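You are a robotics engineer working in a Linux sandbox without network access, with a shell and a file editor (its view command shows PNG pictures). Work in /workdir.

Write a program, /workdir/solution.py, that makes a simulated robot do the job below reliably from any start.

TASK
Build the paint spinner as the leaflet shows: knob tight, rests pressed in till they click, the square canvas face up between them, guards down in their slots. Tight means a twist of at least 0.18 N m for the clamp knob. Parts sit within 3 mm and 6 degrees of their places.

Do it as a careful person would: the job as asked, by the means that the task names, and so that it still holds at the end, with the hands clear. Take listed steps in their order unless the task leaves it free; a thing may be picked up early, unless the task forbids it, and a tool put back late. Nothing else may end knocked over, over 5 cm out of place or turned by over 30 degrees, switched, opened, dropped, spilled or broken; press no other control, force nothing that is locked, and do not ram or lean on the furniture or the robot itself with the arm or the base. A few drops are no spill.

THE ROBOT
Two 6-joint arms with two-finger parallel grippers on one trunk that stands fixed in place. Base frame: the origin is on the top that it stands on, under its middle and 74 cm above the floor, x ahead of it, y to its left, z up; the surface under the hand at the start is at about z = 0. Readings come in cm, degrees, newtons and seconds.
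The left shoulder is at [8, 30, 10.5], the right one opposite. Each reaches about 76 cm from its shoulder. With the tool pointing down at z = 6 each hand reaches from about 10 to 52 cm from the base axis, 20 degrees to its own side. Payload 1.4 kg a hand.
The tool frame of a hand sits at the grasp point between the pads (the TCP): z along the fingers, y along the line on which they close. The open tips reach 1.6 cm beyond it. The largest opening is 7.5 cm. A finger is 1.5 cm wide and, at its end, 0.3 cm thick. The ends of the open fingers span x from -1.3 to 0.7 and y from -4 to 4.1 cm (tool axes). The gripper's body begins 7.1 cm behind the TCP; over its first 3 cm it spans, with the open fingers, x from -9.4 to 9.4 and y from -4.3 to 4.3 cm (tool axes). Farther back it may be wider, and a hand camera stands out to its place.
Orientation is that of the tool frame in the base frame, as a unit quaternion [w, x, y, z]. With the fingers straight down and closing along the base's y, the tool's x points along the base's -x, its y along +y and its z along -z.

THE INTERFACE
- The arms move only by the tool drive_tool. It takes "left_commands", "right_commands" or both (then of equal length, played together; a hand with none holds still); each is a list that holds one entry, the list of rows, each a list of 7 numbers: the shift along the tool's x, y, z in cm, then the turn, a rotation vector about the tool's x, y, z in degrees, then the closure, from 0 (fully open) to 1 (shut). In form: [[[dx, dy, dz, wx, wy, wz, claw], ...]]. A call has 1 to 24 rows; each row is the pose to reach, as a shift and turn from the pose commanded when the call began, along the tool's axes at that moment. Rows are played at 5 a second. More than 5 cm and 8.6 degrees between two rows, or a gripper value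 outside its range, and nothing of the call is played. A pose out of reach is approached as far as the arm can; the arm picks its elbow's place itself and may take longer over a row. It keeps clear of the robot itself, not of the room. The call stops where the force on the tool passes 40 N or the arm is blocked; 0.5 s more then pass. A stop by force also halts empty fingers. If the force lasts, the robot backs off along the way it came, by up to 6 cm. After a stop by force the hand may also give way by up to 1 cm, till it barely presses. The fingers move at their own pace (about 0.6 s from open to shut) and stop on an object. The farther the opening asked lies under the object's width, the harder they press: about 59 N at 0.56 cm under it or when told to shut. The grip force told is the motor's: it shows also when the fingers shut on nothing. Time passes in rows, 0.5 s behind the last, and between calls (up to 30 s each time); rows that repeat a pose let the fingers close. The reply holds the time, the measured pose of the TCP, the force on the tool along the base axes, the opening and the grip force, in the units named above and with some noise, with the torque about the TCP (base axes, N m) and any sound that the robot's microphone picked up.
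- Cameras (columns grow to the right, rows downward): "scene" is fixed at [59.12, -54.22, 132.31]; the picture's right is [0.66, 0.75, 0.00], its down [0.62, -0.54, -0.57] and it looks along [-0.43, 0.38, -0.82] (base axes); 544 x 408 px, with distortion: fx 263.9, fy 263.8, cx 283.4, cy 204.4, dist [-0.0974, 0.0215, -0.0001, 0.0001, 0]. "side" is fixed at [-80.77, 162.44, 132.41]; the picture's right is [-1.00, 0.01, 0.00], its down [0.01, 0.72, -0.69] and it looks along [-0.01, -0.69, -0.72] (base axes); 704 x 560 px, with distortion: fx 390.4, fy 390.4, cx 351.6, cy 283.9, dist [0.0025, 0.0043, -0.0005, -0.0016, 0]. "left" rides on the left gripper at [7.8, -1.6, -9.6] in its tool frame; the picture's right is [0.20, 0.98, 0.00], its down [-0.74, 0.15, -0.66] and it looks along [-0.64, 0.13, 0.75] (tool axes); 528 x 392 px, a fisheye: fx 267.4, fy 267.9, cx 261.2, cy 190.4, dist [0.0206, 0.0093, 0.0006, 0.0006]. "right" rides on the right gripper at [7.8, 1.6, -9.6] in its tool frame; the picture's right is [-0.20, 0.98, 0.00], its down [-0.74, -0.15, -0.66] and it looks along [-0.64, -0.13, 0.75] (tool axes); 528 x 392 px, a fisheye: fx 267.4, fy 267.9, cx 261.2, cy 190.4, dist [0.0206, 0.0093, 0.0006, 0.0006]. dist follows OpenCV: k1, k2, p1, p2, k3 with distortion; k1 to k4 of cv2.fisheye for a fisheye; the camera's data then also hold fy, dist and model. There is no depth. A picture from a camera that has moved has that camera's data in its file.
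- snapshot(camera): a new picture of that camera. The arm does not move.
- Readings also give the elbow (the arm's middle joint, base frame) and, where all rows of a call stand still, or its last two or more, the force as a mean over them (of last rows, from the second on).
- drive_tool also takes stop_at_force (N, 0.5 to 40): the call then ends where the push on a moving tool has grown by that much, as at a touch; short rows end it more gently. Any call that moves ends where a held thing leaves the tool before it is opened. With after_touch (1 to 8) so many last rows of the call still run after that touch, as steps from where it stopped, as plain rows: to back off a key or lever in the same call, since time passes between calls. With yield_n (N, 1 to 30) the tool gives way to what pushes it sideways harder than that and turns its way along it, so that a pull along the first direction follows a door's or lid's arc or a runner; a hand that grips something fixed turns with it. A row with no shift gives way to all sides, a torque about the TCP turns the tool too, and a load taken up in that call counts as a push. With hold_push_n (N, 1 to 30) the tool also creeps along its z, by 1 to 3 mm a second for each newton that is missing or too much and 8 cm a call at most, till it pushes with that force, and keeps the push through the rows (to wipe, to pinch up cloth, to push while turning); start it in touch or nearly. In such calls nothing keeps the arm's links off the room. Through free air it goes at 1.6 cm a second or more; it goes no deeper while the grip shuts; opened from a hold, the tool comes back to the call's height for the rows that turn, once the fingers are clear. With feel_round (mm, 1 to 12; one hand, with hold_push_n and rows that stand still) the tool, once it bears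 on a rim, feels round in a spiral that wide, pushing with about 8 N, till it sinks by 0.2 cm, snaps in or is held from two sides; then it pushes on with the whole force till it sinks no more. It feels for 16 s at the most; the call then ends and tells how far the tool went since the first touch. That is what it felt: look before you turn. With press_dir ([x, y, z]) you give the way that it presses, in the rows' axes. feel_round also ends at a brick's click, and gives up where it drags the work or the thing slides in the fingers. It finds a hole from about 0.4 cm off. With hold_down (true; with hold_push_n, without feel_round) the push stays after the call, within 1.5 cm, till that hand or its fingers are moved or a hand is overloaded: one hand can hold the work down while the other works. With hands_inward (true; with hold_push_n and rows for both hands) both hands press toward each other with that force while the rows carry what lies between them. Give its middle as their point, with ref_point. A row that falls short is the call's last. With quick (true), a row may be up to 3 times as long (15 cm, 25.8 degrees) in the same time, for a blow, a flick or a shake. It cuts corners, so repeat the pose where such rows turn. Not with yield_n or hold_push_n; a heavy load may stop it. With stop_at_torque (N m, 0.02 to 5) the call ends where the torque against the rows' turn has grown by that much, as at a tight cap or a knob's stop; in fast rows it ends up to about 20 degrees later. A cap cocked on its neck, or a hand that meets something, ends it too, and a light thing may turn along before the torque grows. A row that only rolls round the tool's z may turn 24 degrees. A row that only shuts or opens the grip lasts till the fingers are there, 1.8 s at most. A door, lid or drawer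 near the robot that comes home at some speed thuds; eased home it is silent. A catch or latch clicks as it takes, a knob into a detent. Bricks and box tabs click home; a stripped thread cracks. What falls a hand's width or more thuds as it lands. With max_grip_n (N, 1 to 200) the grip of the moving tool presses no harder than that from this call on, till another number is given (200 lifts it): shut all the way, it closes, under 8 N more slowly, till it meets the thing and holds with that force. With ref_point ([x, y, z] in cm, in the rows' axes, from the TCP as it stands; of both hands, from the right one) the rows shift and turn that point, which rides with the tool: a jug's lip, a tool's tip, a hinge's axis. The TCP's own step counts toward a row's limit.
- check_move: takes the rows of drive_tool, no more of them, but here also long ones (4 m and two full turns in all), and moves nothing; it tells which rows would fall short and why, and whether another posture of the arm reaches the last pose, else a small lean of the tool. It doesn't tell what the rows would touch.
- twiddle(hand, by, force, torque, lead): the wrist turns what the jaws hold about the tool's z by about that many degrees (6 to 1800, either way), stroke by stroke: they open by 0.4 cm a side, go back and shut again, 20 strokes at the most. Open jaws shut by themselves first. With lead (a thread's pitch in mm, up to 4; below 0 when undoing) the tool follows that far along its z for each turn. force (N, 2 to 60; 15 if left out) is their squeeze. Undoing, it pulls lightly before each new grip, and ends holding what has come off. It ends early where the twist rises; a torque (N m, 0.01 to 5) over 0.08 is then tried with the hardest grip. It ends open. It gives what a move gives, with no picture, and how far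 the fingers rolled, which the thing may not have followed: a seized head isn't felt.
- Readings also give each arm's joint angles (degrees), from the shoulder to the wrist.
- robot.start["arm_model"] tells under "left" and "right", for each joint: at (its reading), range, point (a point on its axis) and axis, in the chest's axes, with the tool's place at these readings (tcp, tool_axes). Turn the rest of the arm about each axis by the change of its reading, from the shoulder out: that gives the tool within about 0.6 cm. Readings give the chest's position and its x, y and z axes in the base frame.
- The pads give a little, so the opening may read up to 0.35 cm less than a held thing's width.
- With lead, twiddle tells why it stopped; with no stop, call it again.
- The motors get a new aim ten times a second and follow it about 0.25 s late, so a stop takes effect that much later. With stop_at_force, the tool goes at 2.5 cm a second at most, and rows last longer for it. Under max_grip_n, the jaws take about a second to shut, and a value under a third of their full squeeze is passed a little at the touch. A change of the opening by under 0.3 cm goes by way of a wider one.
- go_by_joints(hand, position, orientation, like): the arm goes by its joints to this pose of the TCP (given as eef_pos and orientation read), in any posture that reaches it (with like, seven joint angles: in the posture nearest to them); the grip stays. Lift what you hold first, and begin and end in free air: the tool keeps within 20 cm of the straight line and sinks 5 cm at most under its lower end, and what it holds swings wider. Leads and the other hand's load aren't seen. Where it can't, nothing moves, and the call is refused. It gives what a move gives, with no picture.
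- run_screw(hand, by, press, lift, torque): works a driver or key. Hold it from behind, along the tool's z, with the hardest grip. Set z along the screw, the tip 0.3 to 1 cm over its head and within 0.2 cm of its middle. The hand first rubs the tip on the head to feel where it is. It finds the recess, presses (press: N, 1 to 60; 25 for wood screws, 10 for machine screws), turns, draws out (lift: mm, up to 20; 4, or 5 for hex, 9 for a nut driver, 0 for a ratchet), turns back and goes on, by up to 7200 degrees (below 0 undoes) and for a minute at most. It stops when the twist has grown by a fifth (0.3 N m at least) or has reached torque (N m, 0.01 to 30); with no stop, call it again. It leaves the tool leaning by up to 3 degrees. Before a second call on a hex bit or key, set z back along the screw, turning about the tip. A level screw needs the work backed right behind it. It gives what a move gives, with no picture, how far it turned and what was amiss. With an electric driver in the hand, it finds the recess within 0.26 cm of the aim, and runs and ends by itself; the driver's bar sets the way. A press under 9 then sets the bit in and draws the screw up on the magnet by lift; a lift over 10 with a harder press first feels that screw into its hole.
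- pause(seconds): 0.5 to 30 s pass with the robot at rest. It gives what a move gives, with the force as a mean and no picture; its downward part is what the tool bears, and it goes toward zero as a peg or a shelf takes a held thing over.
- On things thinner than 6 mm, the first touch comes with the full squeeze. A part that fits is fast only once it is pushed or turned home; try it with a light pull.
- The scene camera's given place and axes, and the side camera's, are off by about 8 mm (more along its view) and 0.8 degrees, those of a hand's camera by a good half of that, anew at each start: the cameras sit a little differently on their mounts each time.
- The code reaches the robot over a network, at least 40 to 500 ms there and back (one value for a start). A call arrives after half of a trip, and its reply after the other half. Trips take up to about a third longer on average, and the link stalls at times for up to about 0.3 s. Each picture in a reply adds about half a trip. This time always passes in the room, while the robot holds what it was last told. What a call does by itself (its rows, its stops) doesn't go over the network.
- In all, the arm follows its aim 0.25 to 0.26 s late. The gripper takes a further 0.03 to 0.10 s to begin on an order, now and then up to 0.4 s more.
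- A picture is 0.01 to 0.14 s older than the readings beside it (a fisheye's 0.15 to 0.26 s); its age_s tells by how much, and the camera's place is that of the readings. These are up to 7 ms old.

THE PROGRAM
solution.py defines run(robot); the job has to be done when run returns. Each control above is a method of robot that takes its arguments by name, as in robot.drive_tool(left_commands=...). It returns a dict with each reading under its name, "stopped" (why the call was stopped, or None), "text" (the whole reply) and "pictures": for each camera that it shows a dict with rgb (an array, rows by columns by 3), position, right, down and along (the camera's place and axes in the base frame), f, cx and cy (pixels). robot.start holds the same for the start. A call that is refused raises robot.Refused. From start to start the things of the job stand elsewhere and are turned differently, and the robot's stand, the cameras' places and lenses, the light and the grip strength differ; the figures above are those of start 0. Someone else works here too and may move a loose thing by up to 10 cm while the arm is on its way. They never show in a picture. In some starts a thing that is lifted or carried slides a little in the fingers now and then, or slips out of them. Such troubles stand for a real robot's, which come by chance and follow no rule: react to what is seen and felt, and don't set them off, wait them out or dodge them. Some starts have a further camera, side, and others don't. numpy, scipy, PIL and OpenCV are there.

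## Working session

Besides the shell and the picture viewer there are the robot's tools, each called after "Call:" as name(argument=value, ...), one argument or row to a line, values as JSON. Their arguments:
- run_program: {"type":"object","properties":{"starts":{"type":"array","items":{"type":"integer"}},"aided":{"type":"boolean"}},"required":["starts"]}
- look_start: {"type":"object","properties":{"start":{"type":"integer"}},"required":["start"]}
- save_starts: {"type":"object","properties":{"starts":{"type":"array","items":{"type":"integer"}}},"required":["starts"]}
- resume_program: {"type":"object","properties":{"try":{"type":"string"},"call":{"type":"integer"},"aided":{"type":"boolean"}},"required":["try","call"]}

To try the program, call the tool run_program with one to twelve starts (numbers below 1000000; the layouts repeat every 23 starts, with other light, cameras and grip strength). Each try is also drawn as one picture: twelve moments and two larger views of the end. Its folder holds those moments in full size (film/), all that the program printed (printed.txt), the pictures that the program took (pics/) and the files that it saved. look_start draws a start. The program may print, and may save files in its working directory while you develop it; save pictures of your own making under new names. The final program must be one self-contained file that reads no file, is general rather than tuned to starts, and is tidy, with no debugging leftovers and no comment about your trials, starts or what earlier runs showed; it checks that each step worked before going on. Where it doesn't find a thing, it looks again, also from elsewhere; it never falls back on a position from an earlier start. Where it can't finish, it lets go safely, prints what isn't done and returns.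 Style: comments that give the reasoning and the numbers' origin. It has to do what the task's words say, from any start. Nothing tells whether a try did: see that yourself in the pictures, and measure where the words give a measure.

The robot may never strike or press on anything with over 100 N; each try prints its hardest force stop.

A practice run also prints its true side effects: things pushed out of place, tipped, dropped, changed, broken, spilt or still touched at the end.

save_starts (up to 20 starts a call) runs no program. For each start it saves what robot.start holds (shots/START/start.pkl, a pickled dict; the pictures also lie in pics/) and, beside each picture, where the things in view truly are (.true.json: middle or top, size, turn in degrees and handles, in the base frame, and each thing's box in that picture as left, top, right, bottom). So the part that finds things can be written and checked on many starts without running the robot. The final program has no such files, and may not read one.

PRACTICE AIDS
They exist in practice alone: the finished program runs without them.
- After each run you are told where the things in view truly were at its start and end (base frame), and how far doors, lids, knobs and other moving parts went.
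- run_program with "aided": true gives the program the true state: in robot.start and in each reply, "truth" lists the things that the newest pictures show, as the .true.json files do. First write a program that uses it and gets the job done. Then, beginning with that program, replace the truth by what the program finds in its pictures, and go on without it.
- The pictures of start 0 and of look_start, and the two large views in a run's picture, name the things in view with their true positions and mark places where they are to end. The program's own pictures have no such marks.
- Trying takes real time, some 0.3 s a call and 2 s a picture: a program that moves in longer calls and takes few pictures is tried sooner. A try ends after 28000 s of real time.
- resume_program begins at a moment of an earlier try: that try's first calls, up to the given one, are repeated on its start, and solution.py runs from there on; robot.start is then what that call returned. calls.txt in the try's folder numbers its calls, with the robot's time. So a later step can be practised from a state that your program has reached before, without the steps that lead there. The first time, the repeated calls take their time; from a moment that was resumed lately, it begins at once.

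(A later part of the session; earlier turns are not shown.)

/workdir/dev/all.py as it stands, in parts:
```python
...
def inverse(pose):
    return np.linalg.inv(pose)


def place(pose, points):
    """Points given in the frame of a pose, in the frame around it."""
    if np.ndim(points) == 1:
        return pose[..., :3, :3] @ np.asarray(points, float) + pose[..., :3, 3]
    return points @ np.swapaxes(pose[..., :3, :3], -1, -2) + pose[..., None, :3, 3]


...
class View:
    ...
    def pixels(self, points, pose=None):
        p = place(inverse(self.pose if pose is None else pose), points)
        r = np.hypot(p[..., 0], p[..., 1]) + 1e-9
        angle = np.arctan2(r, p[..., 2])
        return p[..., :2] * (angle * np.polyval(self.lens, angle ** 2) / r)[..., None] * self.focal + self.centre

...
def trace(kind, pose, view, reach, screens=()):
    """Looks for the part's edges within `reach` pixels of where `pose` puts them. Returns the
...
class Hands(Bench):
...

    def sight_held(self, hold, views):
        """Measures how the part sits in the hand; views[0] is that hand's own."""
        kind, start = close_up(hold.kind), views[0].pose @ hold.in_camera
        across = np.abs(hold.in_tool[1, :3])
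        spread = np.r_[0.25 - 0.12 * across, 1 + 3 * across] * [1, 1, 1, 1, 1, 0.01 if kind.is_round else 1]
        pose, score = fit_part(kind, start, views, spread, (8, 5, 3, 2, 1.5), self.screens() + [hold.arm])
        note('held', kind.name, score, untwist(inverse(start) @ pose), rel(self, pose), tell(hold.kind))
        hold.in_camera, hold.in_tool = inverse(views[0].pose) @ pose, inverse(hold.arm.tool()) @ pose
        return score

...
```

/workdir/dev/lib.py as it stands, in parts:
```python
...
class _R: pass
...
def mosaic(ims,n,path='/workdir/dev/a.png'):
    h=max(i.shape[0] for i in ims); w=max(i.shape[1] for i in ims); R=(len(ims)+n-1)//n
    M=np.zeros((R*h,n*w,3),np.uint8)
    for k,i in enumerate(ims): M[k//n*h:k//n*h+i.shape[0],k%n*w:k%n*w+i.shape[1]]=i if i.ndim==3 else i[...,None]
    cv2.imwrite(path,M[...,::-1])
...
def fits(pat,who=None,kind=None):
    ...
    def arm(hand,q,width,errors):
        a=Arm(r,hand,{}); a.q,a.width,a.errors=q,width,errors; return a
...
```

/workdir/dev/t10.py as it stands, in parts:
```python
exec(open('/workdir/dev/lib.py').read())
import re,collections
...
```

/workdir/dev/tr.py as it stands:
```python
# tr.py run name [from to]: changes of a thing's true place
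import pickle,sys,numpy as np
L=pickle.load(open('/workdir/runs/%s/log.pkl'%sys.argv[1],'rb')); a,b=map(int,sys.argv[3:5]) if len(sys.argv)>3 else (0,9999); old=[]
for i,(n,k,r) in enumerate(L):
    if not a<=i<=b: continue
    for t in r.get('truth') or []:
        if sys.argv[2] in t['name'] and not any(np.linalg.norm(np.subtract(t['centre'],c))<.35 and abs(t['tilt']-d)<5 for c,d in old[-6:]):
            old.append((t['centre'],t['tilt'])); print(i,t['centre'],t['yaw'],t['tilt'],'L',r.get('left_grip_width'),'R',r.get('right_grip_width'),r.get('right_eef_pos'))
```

```bash
cd /workdir && cat dev/src/40_*.py; grep -n "def camera_postures" -A32 dev/src/50_*.py
```

```text
# --------------------------------------------------------------- the parts

def ramp(value, low, high):
    return np.clip((value - low) / (high - low), 0, 1)


# How much a colour is like a part's, from r = ln(red / green), b = ln(blue / green) and the
# brightness. The limits lie between the part under glare and the wood of bench and board.
WOOD = np.array([0.14, -0.25])
TINTS = {
    "wood": lambda r, b, light: ramp(np.hypot(r - WOOD[0], 0.8 * (b - WOOD[1] + 0.03)), 0.14, 0.09),
    "red": lambda r, b, light: ramp(np.minimum(r + 2 * b, r - 2.5 * b), 0.02, 0.18),
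    "orange": lambda r, b, light: ramp(np.minimum(r + 0.5 * b - 0.15, -b - 0.12), 0, 0.12),
    "yellow": lambda r, b, light: ramp(np.minimum(-b - r - 0.22, 4 * r), 0, 0.22),
    "blue": lambda r, b, light: ramp(np.minimum(b, 0.25 - r), 0.15, 0.28),
    "teal": lambda r, b, light: ramp(-r - 2 * np.abs(b + 0.05), 0.08, 0.25),
    "pale": lambda r, b, light: ramp(np.abs(b - r + 0.04), 0.22, 0.1) * ramp(light, 50, 90),
    "brown": lambda r, b, light: ramp(r, 0.19, 0.27) * ramp(np.abs(r + b + 0.1), 0.35, 0.25),
    "white": lambda r, b, light: ramp(b - r, -0.22, -0.08) * ramp(light, 110, 170),
    "black": lambda r, b, light: ramp(b - r, -0.28, -0.14) * ramp(b - r, 0.2, 0.08) * ramp(light, 160, 120),
    "any": lambda r, b, light: np.ones_like(light)}


def ring(radius, z, x=0.0):
    angles = np.linspace(0, 2 * np.pi, 28, endpoint=False)
    return np.c_[np.cos(angles), np.sin(angles), 0 * angles] * radius / np.cos(np.pi / 28) + [x, 0, z]


def lathe(*profile):
    return np.vstack([ring(radius, z) for radius, z in profile])


class Kind:
    """A kind of part. Its origin is the middle of its body's underside; `size` is that body's and
    `pins` are (radius, from, to) of what stands out along z. It is recognised by the outline of
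    convex `pieces` of one tint, with `holes` as (rim, the way that it faces in z). It stands at
    one of the `levels`: mostly on the bench, or 1.2 cm higher on the board or on one of the arms."""

    def __init__(self, name, count, size, tint, pieces, holes=(), pins=(), turns=None, reversible=False,
                 levels=(0, 1.2)):
        self.name, self.count, self.size, self.tint = name, count, np.array(size), tint
        self.pieces, self.holes, self.pins = pieces, holes, pins
        self.turns, self.reversible, self.levels = turns, reversible, levels
        self.is_round = turns is None
        self.middle = self.size[2] / 2 * UP

    def outline(self, eye):
        """Points along the outline as seen from `eye` (all in the part's frame), the outline's
        direction there, with the part on its right, and whether it is that of a hole."""
        along = unit(self.middle - eye)
        right = unit(np.cross(along, [0.01, 0.02, 1]))
        axes = np.array([right, np.cross(along, right), along])

        def flat(points):
            p = (points - eye) @ axes.T
            return (p[:, :2] / np.maximum(p[:, 2:], 0.5)).astype(np.float32)

        shapes = self.pieces + [rim for rim, way in self.holes if way * unit(eye - rim[0])[2] > 0.3]
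        hulls = [shape[cv2.convexHull(flat(shape), returnPoints=False)[:, 0]] for shape in shapes]
        found = []
        for number, hull in enumerate(hulls):
            is_hole = number >= len(self.pieces)
            sides = np.roll(hull, -1, 0) - hull
            counts = np.maximum(np.ceil(norm(sides) / 0.5), 3 if len(hull) < 9 else 1).astype(int)
            side = np.repeat(np.arange(len(hull)), counts)
            share = (np.arange(len(side)) - (np.cumsum(counts) - counts)[side] + 0.5) / counts[side]
            points = hull[side] + share[:, None] * sides[side]
            keep = np.ones(len(points), bool)
            for other in [] if is_hole else hulls[:number] + hulls[number + 1:len(self.pieces)]:
                corners = flat(other)
                edges, offsets = unit(np.roll(corners, -1, 0) - corners), flat(points)[:, None] - corners
                keep &= (edges[:, 0] * offsets[..., 1] - edges[:, 1] * offsets[..., 0]).min(1) < -0.002
            found.append(np.c_[points, unit(sides[side]) * (-1 if is_hole else 1), np.full(len(side), is_hole)][keep])
        found = np.vstack(found)
        return found[:, :3], found[:, 3:6], found[:, 6] > 0

    def balls(self):
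        """The part as balls (x, y, z, radius), for keeping it clear while it is carried."""
        radius = np.clip(self.size.min() / 2, 0.2, 0.8)
        reach = self.size / 2 - radius
        centres = grid(*[np.linspace(-r, r, int(np.ceil(r / 1.3)) + 1) for r in reach])
        if self.is_round:
            centres[:, :2] = unit(centres[:, :2]) * reach[0]
        pins = [(0, 0, z, r) for r, low, high in self.pins for z in (low + r, high - r)]
        return np.array([(*(centre + self.middle), radius) for centre in centres] + pins)

    def resting(self, point, axis, level):
        """The pose of a round part over `point` that touches the ground at `level`, its axis as given."""
        slant = np.arccos(np.clip(axis[2], -1, 1))
        height = level + self.size[0] / 2 * np.sin(slant) + self.middle[2] * abs(axis[2])
        return upright([*point[:2], height], heading(axis)) @ turn(1, np.degrees(slant)) @ shift(-self.middle)

    def turned_over(self, pose):
        return pose @ shift(2 * self.middle) @ turn(0, 180)


class Sheet(Kind):
    """A thin plate: besides its outline, both borders of each narrow face that looks at the camera count."""

    def outline(self, eye):
        half, found = self.size / 2, []
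        for axis, way, side in itertools.product((0, 2), (-1, 1), (-1, 1)):
            if way * (eye - self.middle)[axis] > half[axis] + 1 or side * eye[1] > 0:
                # The corners are rounded, so the last 1.2 cm of each edge are left out.
                along = np.eye(3)[2 - axis]
                steps = np.arange(1.2 - half @ along, half @ along - 1.2, 0.4)
                points = self.middle + half * (way * np.eye(3)[axis] + [0, side, 0]) + np.outer(steps, along)
                found.append(np.c_[points, np.outer(np.sign(np.cross(along, points - eye) @ [0, side, 0]), along)])
        found = np.vstack(found)
        return found[:, :3], found[:, 3:], np.zeros(len(found), bool)


# Heights of the parts' undersides in the finished spinner, the stud's top and pitch, and the parts'
# sizes, all as measured in close pictures from the hands.
HUB_Z, ARM_Z, KNOB_Z, CANVAS_Z = 2.85, 6.45, 7.65, 9.25
STUD_TOP, PITCH = 9.05, 0.125
HOLE_AT = 7.08
END_HOLES = [(ring(0.32, 1.2, x), 1) for x in (-HOLE_AT, HOLE_AT)]
ARM_ENDS = [grid([1.35 * s, 8.4 * s], [-1.3, 1.3], [0, 1.2]) for s in (-1, 1)]
BEARING = Kind("bearing", 2, (2.6, 2.6, 0.8), "red", [ring(1.08, 0.8)], [(ring(0.762, 0.8), 1)], reversible=True)
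SPACER = Kind("spacer", 1, (1.75, 1.75, 1.4), "yellow", [lathe((0.87, 0), (0.87, 1.4))],
              [(ring(0.545, 1.4), 1)], reversible=True)
HUB = Kind("hub", 1, (4, 4, 3.6), "pale", [ring(2, 3.6), lathe((0.4, 3.6), (0.4, 6.1))], pins=[(0.4, 3.6, 6.2)])
# Its sides mirror the bench, so it is told by its top. From close by, its whole outline counts.
HUB_BODY = Kind("hub", 1, HUB.size, "any", [lathe((2, 0), (2, 3.6)), HUB.pieces[1]])
BLACK_ARM = Kind("black arm", 1, (16.8, 2.6, 1.2), "black", ARM_ENDS + [grid([-1.35, 1.35], [-1.3, 1.3], [0, 0.6])],
                 END_HOLES + [(ring(0.44, 0.6), 1)], turns=2)
ORANGE_ARM = Kind("orange arm", 1, (16.8, 2.6, 1.2), "orange",
                  ARM_ENDS + [grid([-1.35, 1.35], [-1.3, 1.3], [0.6, 1.2])], END_HOLES + [(ring(0.44, 1.2), 1)], turns=2)
KNOB = Kind("knob", 1, (3.15, 3.15, 1.9), "blue", [lathe((1.57, 0), (1.57, 1.68), (1.33, 1.9))], [(ring(0.45, 0), -1)])
REST = Kind("rest", 4, (2.8, 2.8, 1.6), "yellow", [lathe((1.4, 0), (1.4, 1.6)), lathe((0.5, 1.6), (0.5, 2.1), (0.27, 2.8))],
            pins=[(0.3, -0.9, 0), (0.5, 1.6, 2.8)])
CANVAS = Kind("canvas", 1, (12.7, 12.7, 1.8), "teal", [grid([-6.35, 6.35], [-6.35, 6.35], [0, 1.8])], turns=4,
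              levels=[3.3])
GUARD = Kind("guard", 4, (21.6, 0.4, 13), "white", [grid([-10.3, 10.3], [-0.2, 0.2], [13])], turns=2, levels=[1])
# In the stand a guard is told by its bright top edge. Once it is free, its whole outline counts.
GUARD_FACE = Sheet("guard", 4, GUARD.size, "any", [grid([-10.8, 10.8], [-0.2, 0.2], [0, 13])], turns=2)
BOARD = Kind("board", 1, (17.5, 17.5, 1.2), "brown", [grid([-8.73, 8.73], [-8.73, 8.73], [0, 1.2])], turns=4, levels=[0])
KINDS = [GUARD, CANVAS, BOARD, ORANGE_ARM, BLACK_ARM, HUB, REST, KNOB, BEARING, SPACER]


def trace(kind, pose, view, reach, screens=()):
    """Looks for the part's edges within `reach` pixels of where `pose` puts them. Returns the
    outline's points, their normals in the picture, how far out the edges lie, how well each one
    fits, and the share of the outline that shows."""
    eye = place(inverse(pose), view.eye)
    face = kind.turned_over(np.eye(4)) if kind.reversible and eye[2] < kind.middle[2] else np.eye(4)
    points, directions, is_hole = kind.outline(place(face, eye))
    points, directions = place(face, points), directions @ face[:3, :3].T
    keep = view.shows(place(pose, points))
    for solid in screens:
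        keep &= ~solid.hides(view.eye, place(pose, points))
    if keep.sum() < 8:
        return None
    points, directions, is_hole = points[keep], directions[keep], is_hole[keep, None]
    at = view.pixels(place(pose, points))
    tangents = unit(view.pixels(place(pose, points + 0.01 * directions)) - at)
    normals = np.c_[tangents[:, 1], -tangents[:, 0]]
    # Profiles across the outline in quarter pixels; a side's colour is taken 1.5 px off the edge.
    steps = np.arange(-int(4 * reach) - 6, int(4 * reach) + 7) / 4
    colours = sample(view.smooth, at[:, None] + steps[:, None] * normals[:, None]).astype(np.float32) / 64
    like, light = view.likeness(kind.tint, colours), colours.mean(2) + 20
    if kind is BEARING:
        # Its red seal lies between steel rings that may be dark or glaring, so only redness counts.
        colours = colours @ np.array([[1], [-1.7], [0.7]], np.float32) * 2
    slope = (4 * norm(ndimage.gaussian_filter1d(colours, 2.5, axis=1, order=1, mode="nearest"))
             / light.mean(1, keepdims=True))[:, 6:-6]
    drop = np.clip(like[:, :-12] - like[:, 12:], 0, 1)
    darker = ramp(light[:, :-12] / light[:, 12:], 1.03, 1.3)
    expected = np.maximum(drop, np.where(is_hole, darker * (kind is not BEARING), 0.4 * like[:, :-12]))
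    steps, rows = steps[6:-6], np.arange(len(points))
    best = (np.sqrt(slope) * (0.2 + expected) * (1 - 0.5 * (steps / reach) ** 2)).argmax(1)
    # The tint tells which edge it is, and the steepest slope nearby where exactly that lies.
    best = np.where(np.abs(steps - steps[best, None]) <= 1, slope, 0).argmax(1)
    merit = ramp(slope[rows, best], 0.01, 0.06) * (0.15 + 0.85 * ramp(expected[rows, best], 0, 0.6))
    return points, normals, steps[best], merit, keep.mean()


def fit_part(kind, pose, views, spread, reaches=(5, 3, 2), screens=()):
    """Moves a part's outline onto its edges in one or more pictures. `spread` says how far it may be
    from `pose`: cm along and degrees about its own axes. Returns the pose, and from 0 to 1 how well
    it fits. Of several cameras each may be off by its `doubt`, and blur may swell an outline."""
    start, slips = pose, np.zeros((len(views), 4))
    prior = np.r_[spread, np.ravel([[view.doubt if len(views) > 1 else 1e-3] * 3 + [0.3] for view in views])]
    about = shift(kind.middle)
    for reach in (*reaches, 0):
        moved = np.r_[untwist(inverse(start @ about) @ pose @ about), slips.ravel()]
        information, gradient = np.diag(prior ** -2), moved / prior ** 2
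        score, weight = 0.0, 1e-6
        for i, view in enumerate(views):
            seen = shift(slips[i, :3]) @ pose
            traced = trace(kind, seen, view, reach or 2.5, screens)
            if traced is None:
                continue
            points, normals, offsets, merit, shown = traced
            score += shown * np.mean(merit / (1 + (offsets / 1.2) ** 4))
            weight += shown
            moves = view.pixels(place(seen, points + 0.01 * np.eye(4, 3)[:, None]))
            pulls = ((moves[:3] - moves[3]) * normals).sum(2).T / 0.01
            jac = np.zeros((len(points), len(prior)))
            jac[:, :6] = np.c_[pulls, np.radians(np.cross(points - kind.middle, pulls))]
            jac[:, 6 + 4 * i:10 + 4 * i] = np.c_[pulls @ pose[:3, :3].T, np.ones(len(points))]
            misses, noise = offsets - slips[i, 3], 0.3 * max(reach, 1)
            trust = merit / (noise ** 2 + 0.36 * misses ** 2)
            information += jac.T @ (jac * trust[:, None])
            gradient -= jac.T @ (misses * trust)
        if reach:
            step = -np.linalg.solve(information, gradient)
            pose = pose @ about @ twist(step[:6]) @ inverse(about)
            slips += step[6:].reshape(-1, 4)
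    return pose, score / weight - 0.015 * np.sum((moved / prior)[6:] ** 2) / (4 * len(views) + 1)


def fit_near(kind, pose, views, spread, reach, screens, enough):
    """The best fit from `pose` and, unless that scores `enough`, from eight starts `reach` cm around it."""
    fits = []
    for start in shift(grid([0, -reach, reach], [0, -reach, reach], [0])) @ pose:
        fits.append(fit_part(kind, start, views, spread, (8, 5, 3, 2), screens))
        if fits[0][1] > enough:
            break
    return max(fits, key=lambda fit: fit[1] - 0.05 * norm((fit[0] - pose)[:3, 3]))


PLAN_SCALE = 3


def plan_of(views, tint, xs, ys, z, screens=()):
    """How much the ground at height z has a tint, as the mean of the pictures that show it."""
    points = grid(xs, ys, [z])
    total, weights = np.zeros(len(points)), np.full(len(points), 5.0)
    for view in views:
        near = np.flatnonzero(norm(points - view.eye) < min(60, 2.2 * (view.eye[2] - z)))
        near = near[view.shows(points[near])]
        for solid in screens:
            near = near[~solid.hides(view.eye, points[near])]
        columns, rows = np.round(view.pixels(points[near])).astype(int).T
        weight = np.minimum(view.focal[0] / norm(points[near] - view.eye), 12) ** 2
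        total[near] += weight * view.likeness(tint, view.smooth[rows, columns] / np.float32(64))
        weights[near] += weight
    return (total / weights).reshape(len(xs), -1).astype(np.float32), weights.reshape(len(xs), -1) > 6


def likely_places(kind, views, low, high, count, screens=(), taken=()):
    """Upright poses outside the solids `taken` at which the pictures show a patch of the part's tint
    and size, best first."""
    xs, ys = (np.arange(a, b, 1 / PLAN_SCALE) for a, b in zip(low, high))
    half = np.abs(kind.pieces[0][:, :2]).max(0)
    span = np.arange(-int((norm(half) + 1.3) * PLAN_SCALE), int((norm(half) + 1.3) * PLAN_SCALE) + 1) / PLAN_SCALE
    options, responses = [], []
    for level in kind.levels:
        plan = plan_of(views, kind.tint, xs, ys, level + kind.pieces[0][:, 2].mean(), screens)[0]
        for yaw in [0] if kind.is_round else np.arange(0, 360 / kind.turns, 2 if kind is GUARD else 4):
            body = Solid(turn(2, yaw), [*half, 9], kind.is_round)
            gap = body.distance(grid(span, span, [0])).reshape(len(span), -1)
            inside, around = gap < 0.05, (gap > 0.5) & (gap < 1.3)
            stencil = inside / inside.sum() - around / around.sum()
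            responses.append(cv2.filter2D(plan, -1, stencil, borderType=cv2.BORDER_REPLICATE))
            options.append((level, yaw))
    best, which = np.max(responses, 0), np.argmax(responses, 0)
    for solid in taken:
        best[solid.distance(grid(xs, ys, [solid.pose[2, 3]])).reshape(best.shape) < 0.4] = 0
    poses = []
    while len(poses) < count and best.max() > 0.03:
        i, j = np.unravel_index(best.argmax(), best.shape)
        level, yaw = options[which[i, j]]
        poses.append(upright([xs[i], ys[j], level], yaw))
        best[Solid(poses[-1], [*half, 9]).distance(grid(xs, ys, [0])).reshape(best.shape) < 1.2] = 0
    return poses

314:    def camera_postures(self, arm, point, near, far, other_q=None, count=5000):
315-        """Random free postures whose camera has `point` in the open part of its picture."""
316-        draw = self.rng.uniform
317-        tools = hand_down(draw(-180, 180, count), draw(0, 75, count), draw(-180, 180, count))
318-        cameras = tools @ arm.mount()
319-        in_picture = unit(np.c_[draw(-0.45, 0.45, count), draw(-0.45, -0.3, count), np.ones(count)])
320-        rays = (cameras[:, :3, :3] @ in_picture[..., None])[..., 0]
321-        eyes = point - rays * draw(near, far, (count, 1))
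322-        tools[:, :3, 3] = eyes - cameras[:, :3, 3]
323-        q = arm.joints_for(tools)
324-        good = np.flatnonzero(room_in_joints(q) > 3)[:900]
325-        if len(good):
326-            good = good[arm.clearance(q[good], 0.5, other_q=other_q) > 2.5]
327-        return q[good], eyes[good]
328-
329-    def look_closely(self, thing, count):
330-        """Close pictures of a thing from unlike sides. From straight above, the ceiling light would glare on it."""
331-        kind, views = thing.kind, []
332-        arm = min(self.arms, key=lambda arm: norm(thing.middle - arm.foot) + 15 * SIDE[arm.hand])
333-        q, eyes = self.camera_postures(arm, thing.middle, 13 + kind.size[0] / 2, 30, arm.other.parked)
334-        corners = place(thing.pose, kind.balls()[:, :3])
335-        cost = norm(eyes - thing.middle) / 5 + np.abs(unit(eyes - thing.middle)[:, 2] - 0.75) * 6
336-        cost += [10 * np.any([solid.hides(eye, corners) for solid in self.screens(kind.name)], 0).mean() for eye in eyes]
337-        for _ in range(count if len(q) else 0):
338-            best = (cost + np.abs(q - arm.q).max(1) / 150).argmin()
339-            cost += 3 * (unit(eyes - thing.middle) @ unit(eyes[best] - thing.middle)).clip(0) ** 2
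340-            arm.travel(q[best], 0.5, 3)
341-            views.append(self.look(arm))
342-        return views
343-
344-    def inspect(self, thing):
345-        """Three close pictures settle what a thing is and how it lies."""
346-        kind, views = thing.kind, self.look_closely(thing, 3)
```

```bash
cd /workdir && cat > /tmp/v.py <<'E'
exec(open('dev/lib.py').read())
ims=[]
for run,n in (('48',140),('53',198),('56',172),('41',184),('39',183),('31',98)):
    c=[c for c in fits('023_start'+run,'sight_held') if c['n']==n][0]
    for v in c['views']:
        im=v.rgb.copy(); P=c['result'][0]
        tr=trace(c['kind'],P,v,2.5,c['screens'])
        if tr:
            for p,m in zip(v.pixels(place(P,tr[0])),tr[3]): cv2.circle(im,tuple((p*8).round().astype(int)),7,(int(255*(1-m)),int(255*m),255*int(m<.5)),-1,cv2.LINE_AA,3)
        cv2.putText(im,'%s %d d%.2f'%(run,n,v.doubt),(5,380),0,.7,(255,255,0),2); ims.append(cv2.resize(im,None,fx=.8,fy=.8,interpolation=cv2.INTER_AREA))
        print(run,v.arm.hand,place(inverse(P),v.eye))
mosaic(ims,4)
E
python3 /tmp/v.py
```

```text
48 left [-14.53  -1.61  11.42]
48 right [  5.29 -10.22  24.38]
53 left [-15.07  -1.61  13.48]
53 right [ 13.25 -14.76  24.85]
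56 left [-13.39  -0.7   10.82]
56 right [  6.51 -17.95  23.64]
41 right [-16.61   1.69  14.23]
41 left [ 2.36 15.81 26.91]
39 left [-20.34  -1.19   6.01]
39 right [  3.59 -28.7   18.34]
31 left [-14.14  -1.02  15.94]
31 right [ 18.29 -17.87  20.17]
```

View /workdir/dev/a.png

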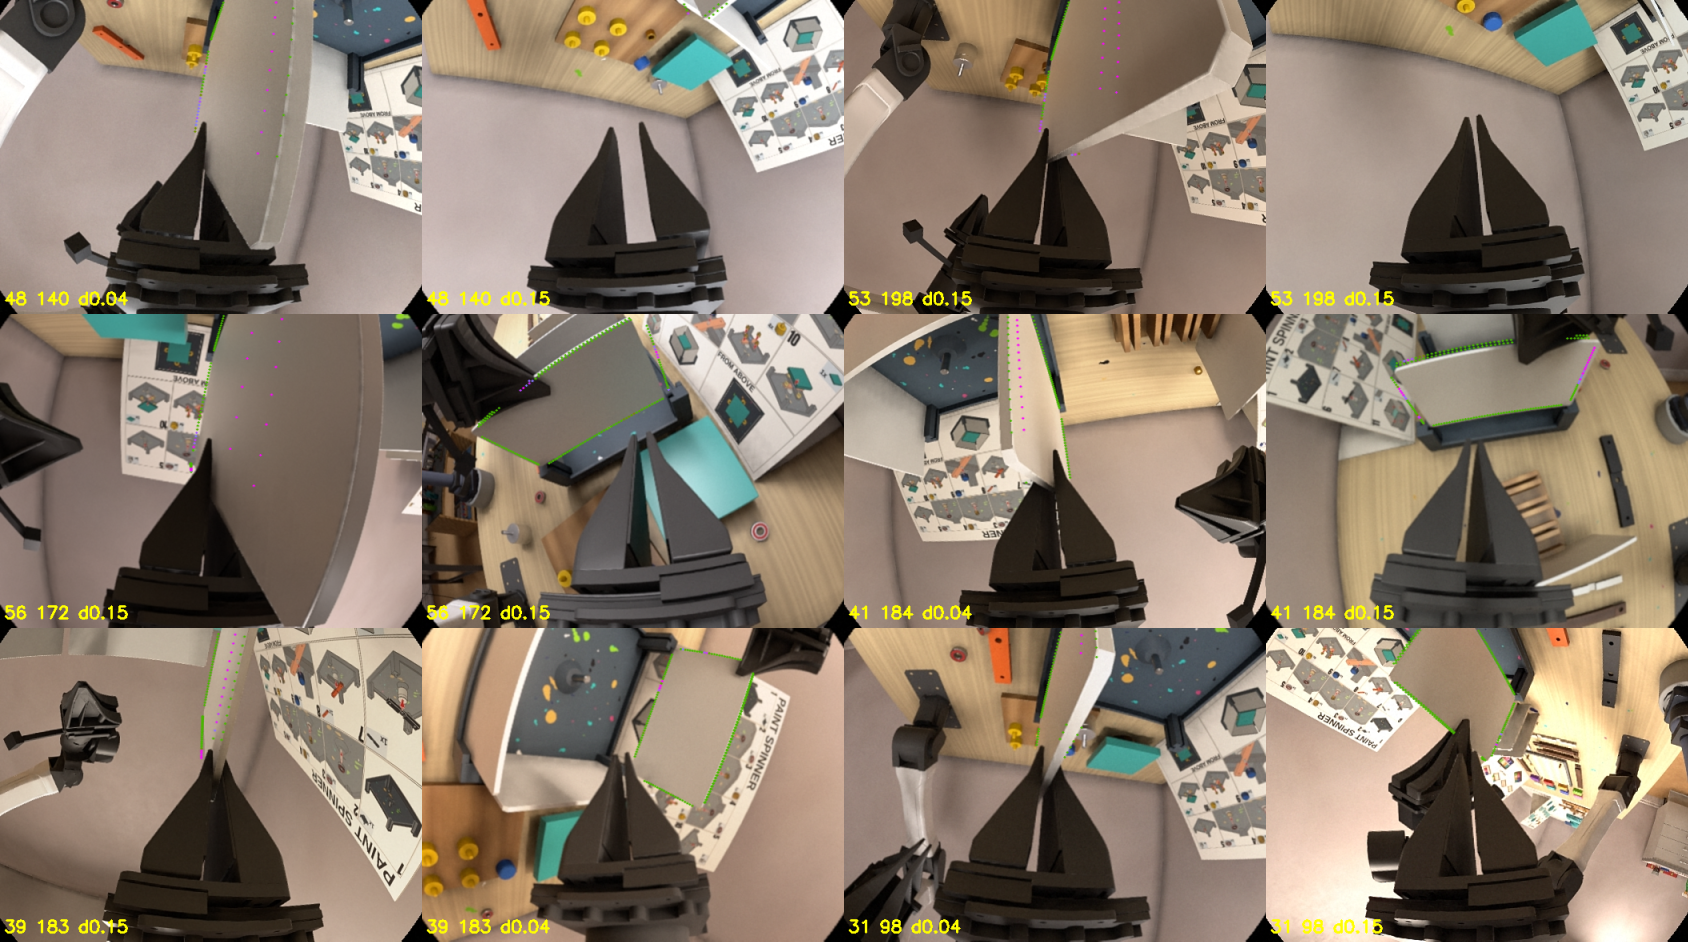

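```bash
cd /workdir && sed -n 1,313p dev/src/50_bench.py
```

```text
# ------------------------------------------------------------ looking round

# How far (degrees) a hand's camera may tilt from its readings.
UNCALIBRATED = np.arange(-9, 10, 3)


class Thing:
    """One part, and how well its pictures fitted."""
    numbers = itertools.count(100)

    def __init__(self, kind, pose, score):
        self.kind, self.pose, self.score = kind, pose, score
        self.name = f"{kind.name} {next(self.numbers)}"
        self.is_sure = self.is_built_in = False
        self.bad_grasps = []

    @property
    def middle(self):
        return place(self.pose, self.kind.middle)


class Bench:
    """What is known of the bench, its walls and the things on it, and how to learn more."""

    def __init__(self, robot):
        self.robot = robot
        # Until the bench has been looked over, all that is lower than the guards counts as
        # taken, and the walls as standing just beyond where the hands start.
        self.solids = {
            "bench": Solid.spanning([-200, -200, -50], [200, 200, 0]),
            "unseen": Solid.spanning([14, -200, 0], [200, 200, 14.5]),
            "mast foot": MAST[0], "mast": MAST[1],
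            "leaflets": Solid.spanning([53, -200, 0], [200, 200, 200])}
        self.left, self.right = self.arms = [Arm(robot, hand, self.solids) for hand in SIDE]
        self.left.other, self.right.other = self.right, self.left
        self.set_wall(self.right.tool()[1, 3] - 9)
        self.views, self.base, self.fingers = [], None, {}
        self.things, self.mistaken = [], []
        self.sightings = {arm: [] for arm in self.arms}
        self.rng = np.random.default_rng(1)

    def set_wall(self, y):
        self.wall_y = y
        self.solids["side wall"] = Solid.spanning([-200, -300, 0], [200, y, 200])
        # An idle arm is folded up over its own shoulder and turned aside, as far as the wall allows.
        for arm, swing in zip(self.arms, (25, -np.clip(1.8 * (self.right.foot[1] - y - 14), 0, 45))):
            arm.parked = np.array([swing, -25, 90, 80, 0, 0.0])

    def look(self, arm):
        self.views.append(arm.look())
        return self.views[-1]

    def raise_hands(self):
        """Straight up first, since a hand may start between two guards. The wrist's stop
        allows that height only with the tool leaning outward."""
        for arm in self.arms:
            tool = arm.tool()
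            toward = heading(tool[:3, 3] - arm.foot)
            arm.straight(shift([*tool[:2, 3], 21]) @ hand_down(heading(-tool[:3, 0]), 24, toward), 1.5)
            arm.park(0)

    def measure_hand(self, arm):
        for lean in (0, -25, 25):
            if lean:
                arm.travel(arm.parked + [0, 0, 0, -15, 0, lean])
            self.fingers[arm] = measure_fingers(self.look(arm))
            if self.fingers[arm]:
                arm.errors[MOUNT_ERROR] = self.fingers[arm][0]
                return
        raise Trouble(f"the {arm.hand} camera does not show its fingers")

    def viewpoints(self, arm, count=5000):
        """Random postures that are well clear of everything and look down, with their cameras."""
        q = self.rng.uniform([-100, -35, 25, 35, -50, -114], [100, 55, 125, 86, 50, 114], (count, 6))
        cameras = arm.tool(q) @ arm.mount()
        good = place(cameras, [0, -0.4, 0.9])[:, 2] - cameras[:, 2, 3] < -0.65
        q, cameras = q[good], cameras[good]
        good = (arm.clearance(q, 0.5) > 2.5) & (arm.tool(q)[:, 2, 3] > 11)
        return q[good], cameras[good]

    @staticmethod
    def sharpness(view, cameras, points):
        """Pixels to the cm on level ground, in the foreshortened direction; 0 where not shown."""
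        sight = cameras[..., None, :3, 3] - points
        return view.shows(points, cameras) * view.focal[0] * sight[..., 2] / norm(sight) ** 2

    def look_over(self, arm, points, wanted):
        """Takes the picture that best covers `points`, each weighed by `wanted`."""
        q, cameras = self.viewpoints(arm)
        sharp = self.sharpness(self.narrow_view[arm], cameras, points)
        gain = np.clip((sharp - 4) / 3, 0, 1) @ wanted / (1 + np.abs(q - arm.q).max(1) / 300)
        arm.travel(q[gain.argmax()], 0.5, 2)
        return self.look(arm)

    def find_base(self, arm):
        points = grid([32, 38, 44], np.arange(-34, 10, 4), [TRAY_Z])
        wanted = np.ones(len(points))
        for _ in range(8):
            view = self.look_over(arm, points, wanted)
            guess = guess_base(view, UNCALIBRATED)
            sighting = guess is not None and sight_base(view, guess, (3, 5), 9)
            if sighting:
                self.sightings[arm].append(sighting)
                return flattened(view.pose @ sighting.seen)
            wanted[view.shows(points)] *= 0.4
        raise Trouble("the spinner base is not to be seen")

    def calibrate_arm(self, arm):
        """Looks at the base from seven postures, as unlike each other as can be."""
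        is_known, sightings = self.base is not None, self.sightings[arm]
        if not is_known:
            self.base = self.find_base(arm)
        taken = [arm.q]
        for _ in range(14):
            q, cameras = self.viewpoints(arm, 12000)
            good = (self.sharpness(self.narrow_view[arm], cameras, place(self.base, MARK_POINTS)) - 3).clip(0, 3).sum(1)
            q = q[good >= min(0.85 * good.max(), np.sort(good)[-25])]
            unlike = norm((q[:, None] - taken) * [2, 1, 1, 1.5, 1.5, 0.7]).min(1)
            taken.append(q[(unlike - 0.15 * np.abs(q - arm.q).max(1)).argmax()])
            arm.travel(taken[-1], 0.5, 3)
            view = self.look(arm)
            guess = self.base if len(sightings) >= 3 else guess_base(view, UNCALIBRATED)
            sighting = guess is not None and sight_base(view, guess, (3, 5), 8)
            if sighting:
                sightings.append(sighting)
                self.base = calibrate(arm, self.fingers[arm], sightings, self.base, is_known)
            if len(sightings) == 7:
                break
        if len(sightings) < 4:
            raise Trouble(f"the {arm.hand} camera does not make out the base")
        for view in self.views:
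            view.update_pose()
        arm.colour_cast = measure_colour_cast([s.view for s in sightings], self.base)

    def get_ready(self):
        self.raise_hands()
        self.narrow_view = {}
        for arm in (self.right, self.left):
            self.measure_hand(arm)
            self.narrow_view[arm] = View(self.robot.start["pictures"][arm.hand], arm, arm.q)
            self.narrow_view[arm].clear = self.narrow_view[arm].clear_of_hand(0.5)

    # The room

    def find_wall(self):
        """The side wall is no nearer than the bench's wood has been seen to go."""
        ys = np.arange(self.wall_y + 8, -130, -1.0)
        wood = plan_of(self.views, "wood", np.arange(0, 55.0), ys, 0)[0]
        is_bench = ndimage.maximum_filter1d((wood > 0.6).sum(0) >= 10, 3, origin=-1)
        self.set_wall(min(self.wall_y, ys[is_bench.argmin()] + 1.5))

    def find_leaflets(self):
        """Leaflets lean back by about 30 degrees wherever the far side of the bench shows no wood.
        Their feet are in one line, where the wood gives way to paper, 18 cm before the wall."""
        xs, ys = np.arange(44, 66, 0.5), np.arange(self.wall_y, 90, 1.0)
        wood, seen = plan_of(self.views, "wood", xs, ys, 0, self.screens())
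        paper = plan_of(self.views, "white", xs, ys, 0, self.screens())[0]
        is_bare = ~ndimage.binary_opening((wood[xs > 58] > 0.5).mean(0) < 0.4, np.ones(10))
        evidence = ((wood - paper) * seen)[:, ~is_bare].sum(1)
        foot = min(xs[np.cumsum(evidence + 1).argmax()], 58)
        del self.solids["leaflets"]
        self.solids["back wall"] = Solid.spanning([foot + 17, -200, 0], [200, 200, 200])
        for number, (run,) in enumerate(ndimage.find_objects(ndimage.label(~is_bare)[0])):
            self.solids[f"leaflet {number}"] = Solid.spanning(
                [0, ys[run][0] - 2, -1], [25, ys[run][-1] + 2, 32], shift([foot - 0.5, 0, 0]) @ turn(1, 25))

    def add_base(self):
        solids = self.solids
        solids["tray"] = Solid.spanning([-BASE_HALF, -BASE_HALF, 0], [BASE_HALF, BASE_HALF, TRAY_Z], self.base)
        solids["seat"] = Solid(self.base @ shift(UP), [1.5, 1.5, SEAT_Z - 1.15], True)
        solids["pin"] = Solid(self.base @ shift(PIN_TOP / 2 * UP), [0.5, 0.5, PIN_TOP / 2], True)
        for side in range(4):
            frame = self.base @ turn(2, 90 * side)
            solids[f"rim {side}"] = Solid.spanning([11, -BASE_HALF, 0], [BASE_HALF, BASE_HALF, 2.7], frame)
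            solids[f"post {side}"] = Solid.spanning([POST_INNER, POST_INNER, 0], [BASE_HALF, BASE_HALF, POST_TOP], frame)

    def move_base(self, base):
        """The base has been shifted, and with it all that is built onto it."""
        note('BASE MOVED', untwist(inverse(self.base) @ base))
        base = flattened(base)
        for thing in [thing for thing in self.things if thing.is_built_in]:
            self.put(thing, base @ inverse(self.base) @ thing.pose)
        self.base = base
        self.add_base()

    def screens(self, but="nothing"):
        """The solids that are large enough to hide a part from a camera."""
        names = ("guard", "canvas", "stand", "post", "rim", "hub", "mast")
        return [solid for name, solid in self.solids.items() if name.startswith(names) and not name.startswith(but)]

    def cover(self, arm, count, near=None):
        """Takes pictures of the bench, or of the part of it `near` some places, till all of it has been seen twice."""
        for _ in range(count):
            points = grid(np.arange(4, 60, 3), np.arange(self.wall_y - 5, 42, 3), [0.5])
            times = np.zeros(len(points))
            for view in self.views:
                is_hidden = np.any([solid.hides(view.eye, points) for solid in self.screens()], 0)
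                times += ramp(self.sharpness(view, view.pose, points), 4, 7) * np.where(is_hidden, 0.25, 1)
            wanted = np.clip(2 - times, 0, 2) ** 2 * (norm(points - arm.foot) < norm(points - arm.other.foot) + 8)
            if near is not None:
                wanted *= cdist(points[:, :2], near[:, :2]).min(1) < 13
            if wanted.sum() < (40 if near is None else 8):
                break
            arm.other.park()
            self.look_over(arm, points, wanted)
            self.find_wall()

    def survey(self):
        self.get_ready()
        for arm in (self.right, self.left):
            arm.other.park()
            self.calibrate_arm(arm)
            self.add_base()
            self.find_wall()
            self.cover(arm, 10 if arm is self.right else 7)
        self.take_stock()

    def take_stock(self):
        for kind in KINDS:
            self.recognise(kind)
        self.find_leaflets()
        self.add_supports()
        # What else lies about, such as another kit's parts, is flat and is only to be flown over.
        del self.solids["unseen"]
        self.solids["clutter"] = Solid.spanning([-200, -200, -50], [200, 200, 2.2])

    def add_supports(self):
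        """The guards' stand and the canvas's block are mostly hidden, but go with what they carry."""
        guards = self.loose(GUARD)
        if len(guards) == GUARD.count or guards and "stand" not in self.solids:
            middle = np.mean([guard.middle for guard in guards], 0)
            self.solids["stand"] = Solid(upright([*middle[:2], 2], heading(guards[0].pose[:3, 0])), [6.3, 7.7, 2])
        for canvas in self.loose(CANVAS):
            self.solids["pedestal"] = Solid(shift([*canvas.middle[:2], 1.6]), [3.1, 3.1, 1.6], True)

    # The parts

    def loose(self, kind):
        return [thing for thing in self.things if thing.kind is kind and not thing.is_built_in]

    def built(self, *kinds):
        return [thing for kind in kinds for thing in self.things if thing.kind is kind and thing.is_built_in]

    def put(self, thing, pose):
        """Notes where a thing is; with None, that it is no longer there."""
        for name in [name for name in self.solids if name.startswith(thing.name)]:
            del self.solids[name]
        self.things = [other for other in self.things if other is not thing]
        if pose is not None:
            kind, thing.pose = thing.kind, pose
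            self.things.append(thing)
            # A guard has round corners and play along its slot, so a finger may brush past its end.
            half = kind.size / 2 - [0.6 * (kind is GUARD and thing.is_built_in), 0, 0]
            self.solids[thing.name] = Solid(pose @ shift(kind.middle), half, kind.is_round)
            for radius, low, high in kind.pins:
                self.solids[f"{thing.name} {low}"] = Solid(
                    pose @ shift((low + high) / 2 * UP), [radius, radius, (high - low) / 2], True)

    def ground_under(self, point):
        """The height of what a small part over this point would stand on."""
        supports = [solid for name, solid in self.solids.items() if name.startswith(("board", "tray")) or " arm" in name]
        return max([0] + [round(2 * solid.half[2], 1) for solid in supports
                          if solid.distance(np.r_[point[:2], 0.6]) < 0])

    def best_fit(self, kind, pose, views, reaches):
        """Fits a part standing upright. A round one that fits badly so is tried leaning and lying too."""
        screens, fits = self.screens(kind.name), []
        levels = kind.levels if len(kind.levels) == 1 else {0, self.ground_under(pose[:3, 3]) or 1.2}
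        for level, along in grid(sorted(levels), np.arange(-2.4, 2.5, 0.6) if kind is GUARD else [0]):
            start = shift((level - pose[2, 3]) * UP) @ pose @ shift([along, 0, 0])
            fitted, score = fit_part(kind, start, views, [1, 1, 0.02, 0.05, 0.05, 5], reaches, screens)
            hovers = kind.is_round and abs(level - self.ground_under(fitted[:3, 3])) > 0.5
            fits.append((fitted, score - 0.15 * hovers - 0.05 * (level == 1.2 and not kind.is_round)))
        pose, score = max(fits, key=lambda fit: fit[1])
        if kind.is_round and 0.2 < score < 0.8:
            slants = (45, 90) if kind.reversible else (40, 90, 180)
            axes = {tuple(np.round(hand_down(0, 180 - slant, yaw)[:3, 2], 3) + 0) for slant, yaw in grid(slants, range(0, 360, 45))}
            for axis in sorted(axes):
                start = kind.resting(pose[:3, 3], np.array(axis), 0.3 * pose[2, 3])
                fit = fit_part(kind, start, views, [0.7, 0.7, 0.7, 20, 20, 1], reaches, screens)
                if fit[1] > score + 0.06 and place(fit[0], kind.middle)[2] > kind.middle[2] - 0.2:
                    fits.append(fit)
        pose, score = max(fits, key=lambda fit: fit[1])
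        return kind.turned_over(pose) if kind.reversible and tilt(pose) > 90 else pose, score

    def views_of(self, kind, pose):
        """The pictures at hand that would show a part at this pose, best first."""
        face = place(pose, kind.pieces[0].mean(0) * UP)
        views = [view for view in self.views if view.shows(face)
                 and not any(solid.hides(view.eye, face) for solid in self.screens(kind.name))]
        return sorted(views, key=lambda view: norm(view.eye - face) / (0.2 + view.shows(place(pose, kind.pieces[0])).mean()))

    def recognise(self, kind):
        """Picks the parts of a kind that are still missing out of the pictures at hand."""
        missing = kind.count - sum(thing.kind is kind for thing in self.things)
        if not missing:
            return
        taken = [self.solids[thing.name] for thing in self.things if thing.kind.tint == kind.tint]
        taken += [Solid(shift(point), [1.2, 1.2, 1], True) for other, point in self.mistaken if other is kind]
        found = []
        for pose in likely_places(kind, self.views, (-2, self.wall_y - 2), (66, 46), missing + (9 if kind is SPACER else 3),
                                  self.screens(kind.name), taken):
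            found.append(Thing(kind, *self.best_fit(kind, pose, self.views_of(kind, pose)[:5], (5, 3, 2))))
            if sum(thing.score > 0.8 for thing in found) >= missing:
                break
        for thing in sorted(found, key=lambda thing: -thing.score):
            is_new = all(norm(thing.middle - other.middle) > 1.5 for other in self.things if other.kind is kind)
            if missing and is_new and thing.score > 0.35:
                thing.is_sure = thing.score > 0.78 and tilt(thing.pose) < 5
                self.put(thing, thing.pose)
                missing -= 1
        note(kind.name, *['%.2f%s' % (t.score, '*' * (t in self.things)) for t in found])
```

```bash
cd /workdir && sed -n 344,400p dev/src/50_bench.py; cat > /tmp/a.py <<'E'
import re,glob,numpy as np
for f in sorted(glob.glob('runs/023_start*/notes.txt')):
    for h in ('left','right'):
        A=[[float(x) for x in m.group(2).split()]+[int(m.group(1))] for l in open(f) for m in [re.search(r'anchor %s (\d+) \[(.*)\]'%h,l)] if m]
        A=np.array(A)
        if len(A): print(f[14:16],h[0],len(A),np.median(np.abs(A[:,:3]),0).round(2),np.percentile(np.abs(A[:,:3]),85,0).round(2),end=' ; ')
    print()
E
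python3 /tmp/a.py; for s in 48 39 53 56 31 41; do echo == $s; python3 dev/tr.py 023_start$s stand | cut -c1-50; done;  python3 dev/tr.py 023_start53 'splash guard' 138 186 | cut -c1-50
```

```text
    def inspect(self, thing):
        """Three close pictures settle what a thing is and how it lies."""
        kind, views = thing.kind, self.look_closely(thing, 3)
        start = upright(thing.middle * [1, 1, 0], heading(thing.pose[:3, 0]))
        pose, thing.score = self.best_fit(kind, start, views, (12, 8, 5, 3, 2))
        # Only yellow parts have look-alikes: each other, and brass nuts of other kits.
        thing.is_sure = thing.score > (0.6 if kind.tint == "yellow" else 0.42)
        self.put(thing, pose if thing.is_sure else None)
        if not thing.is_sure:
            self.mistaken.append((kind, thing.middle))
        note('inspect', thing.name, thing.score, place(pose, kind.middle), tilt(pose))

    def look_again(self, near=None):
        """Takes stock anew, of the whole bench or `near` some places. Older pictures no longer count."""
        self.views, self.mistaken = [], []
        for arm in (self.right, self.left):
            self.cover(arm, 10 if near is None else 4, near)
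        for thing in [thing for thing in self.things if not thing.is_built_in]:
            views = self.views_of(thing.kind, thing.pose)
            if len(views) > 1 and norm(views[1].eye - thing.middle) < 40:
                self.put(thing, None)
        for kind in KINDS:
            self.recognise(kind)
        self.add_supports()

    def find(self, kind):
        """A loose part of this kind whose place is sure. One that is missing is looked for in the
        pictures at hand, then twice more all over the bench."""
        for search in range(7):
            for thing in sorted(self.loose(kind), key=lambda thing: (not thing.is_sure, -thing.score)):
                if not thing.is_sure:
                    self.inspect(thing)
                if thing.is_sure:
                    return thing
            if search in (2, 4):
                self.look_again()
            else:
                self.recognise(kind)
        raise Trouble(f"no {kind.name} is to be seen")

31 l 19 [0.07 0.11 0.12] [0.13 0.15 0.19] ; 31 r 12 [0.04 0.09 0.15] [0.07 0.25 0.2 ] ; 
36 l 4 [0.06 0.12 0.12] [0.07 0.15 0.13] ; 36 r 10 [0.02 0.16 0.04] [0.06 0.21 0.11] ; 
39 l 8 [0.28 0.06 0.08] [0.4  0.13 0.2 ] ; 39 r 15 [0.07 0.14 0.02] [0.08 0.17 0.03] ; 
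41 l 16 [0.04 0.12 0.2 ] [0.1  0.16 0.22] ; 41 r 13 [0.13 0.09 0.08] [0.15 0.18 0.11] ; 
42 l 14 [0.07 0.04 0.04] [0.14 0.12 0.11] ; 42 r 16 [0.02 0.04 0.03] [0.07 0.16 0.08] ; 
46 l 12 [0.04 0.02 0.15] [0.06 0.07 0.18] ; 46 r 12 [0.02 0.08 0.08] [0.03 0.11 0.14] ; 
47 l 4 [0.24 0.2  0.07] [0.26 0.21 0.08] ; 47 r 4 [0.04 0.06 0.02] [0.09 0.09 0.05] ; 
48 l 16 [0.12 0.08 0.06] [0.14 0.13 0.1 ] ; 48 r 4 [0.02 0.04 0.08] [0.03 0.07 0.11] ; 
51 l 20 [0.07 0.06 0.12] [0.1  0.19 0.17] ; 51 r 20 [0.04 0.03 0.04] [0.07 0.08 0.11] ; 
53 l 4 [0.08 0.18 0.39] [0.1  0.19 0.4 ] ; 53 r 4 [0.06 0.11 0.08] [0.09 0.15 0.12] ; 
56 l 8 [0.04 0.06 0.08] [0.07 0.17 0.12] ; 56 r 17 [0.12 0.04 0.03] [0.18 0.06 0.06] ; 
== 48
32 [36.1, -1.4, 2.0] -107.0 0 L None R None None
== 39
== 53
== 56
== 31
== 41
83 [38.5, 13.8, 2.0] -79.0 0 L 0.62 R 2.57 [37.25,
259 [38.4, 14.2, 2.0] -78.0 0 L 0.47 R 0.34 [36.35
261 [38.1, 17.1, 2.0] -76.0 0 L 0.47 R 0.34 [35.67
263 [37.6, 18.1, 2.0] -75.0 0 L 0.47 R 0.34 [34.72
138 [44.3, 14.6, 7.5] 1.0 0 L None R None None
138 [44.4, 10.6, 7.5] 1.0 0 L None R None None
138 [44.5, 6.6, 7.5] 1.0 0 L None R None None
138 [40.2, -31.7, 7.8] 2.0 0 L None R None None
152 [43.2, 14.3, 7.5] 1.0 3 L 0.0 R 1.63 [36.95, -
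186 [43.0, 14.7, 12.4] 0.0 3 L 0.35 R 0.48 [20.71,
```

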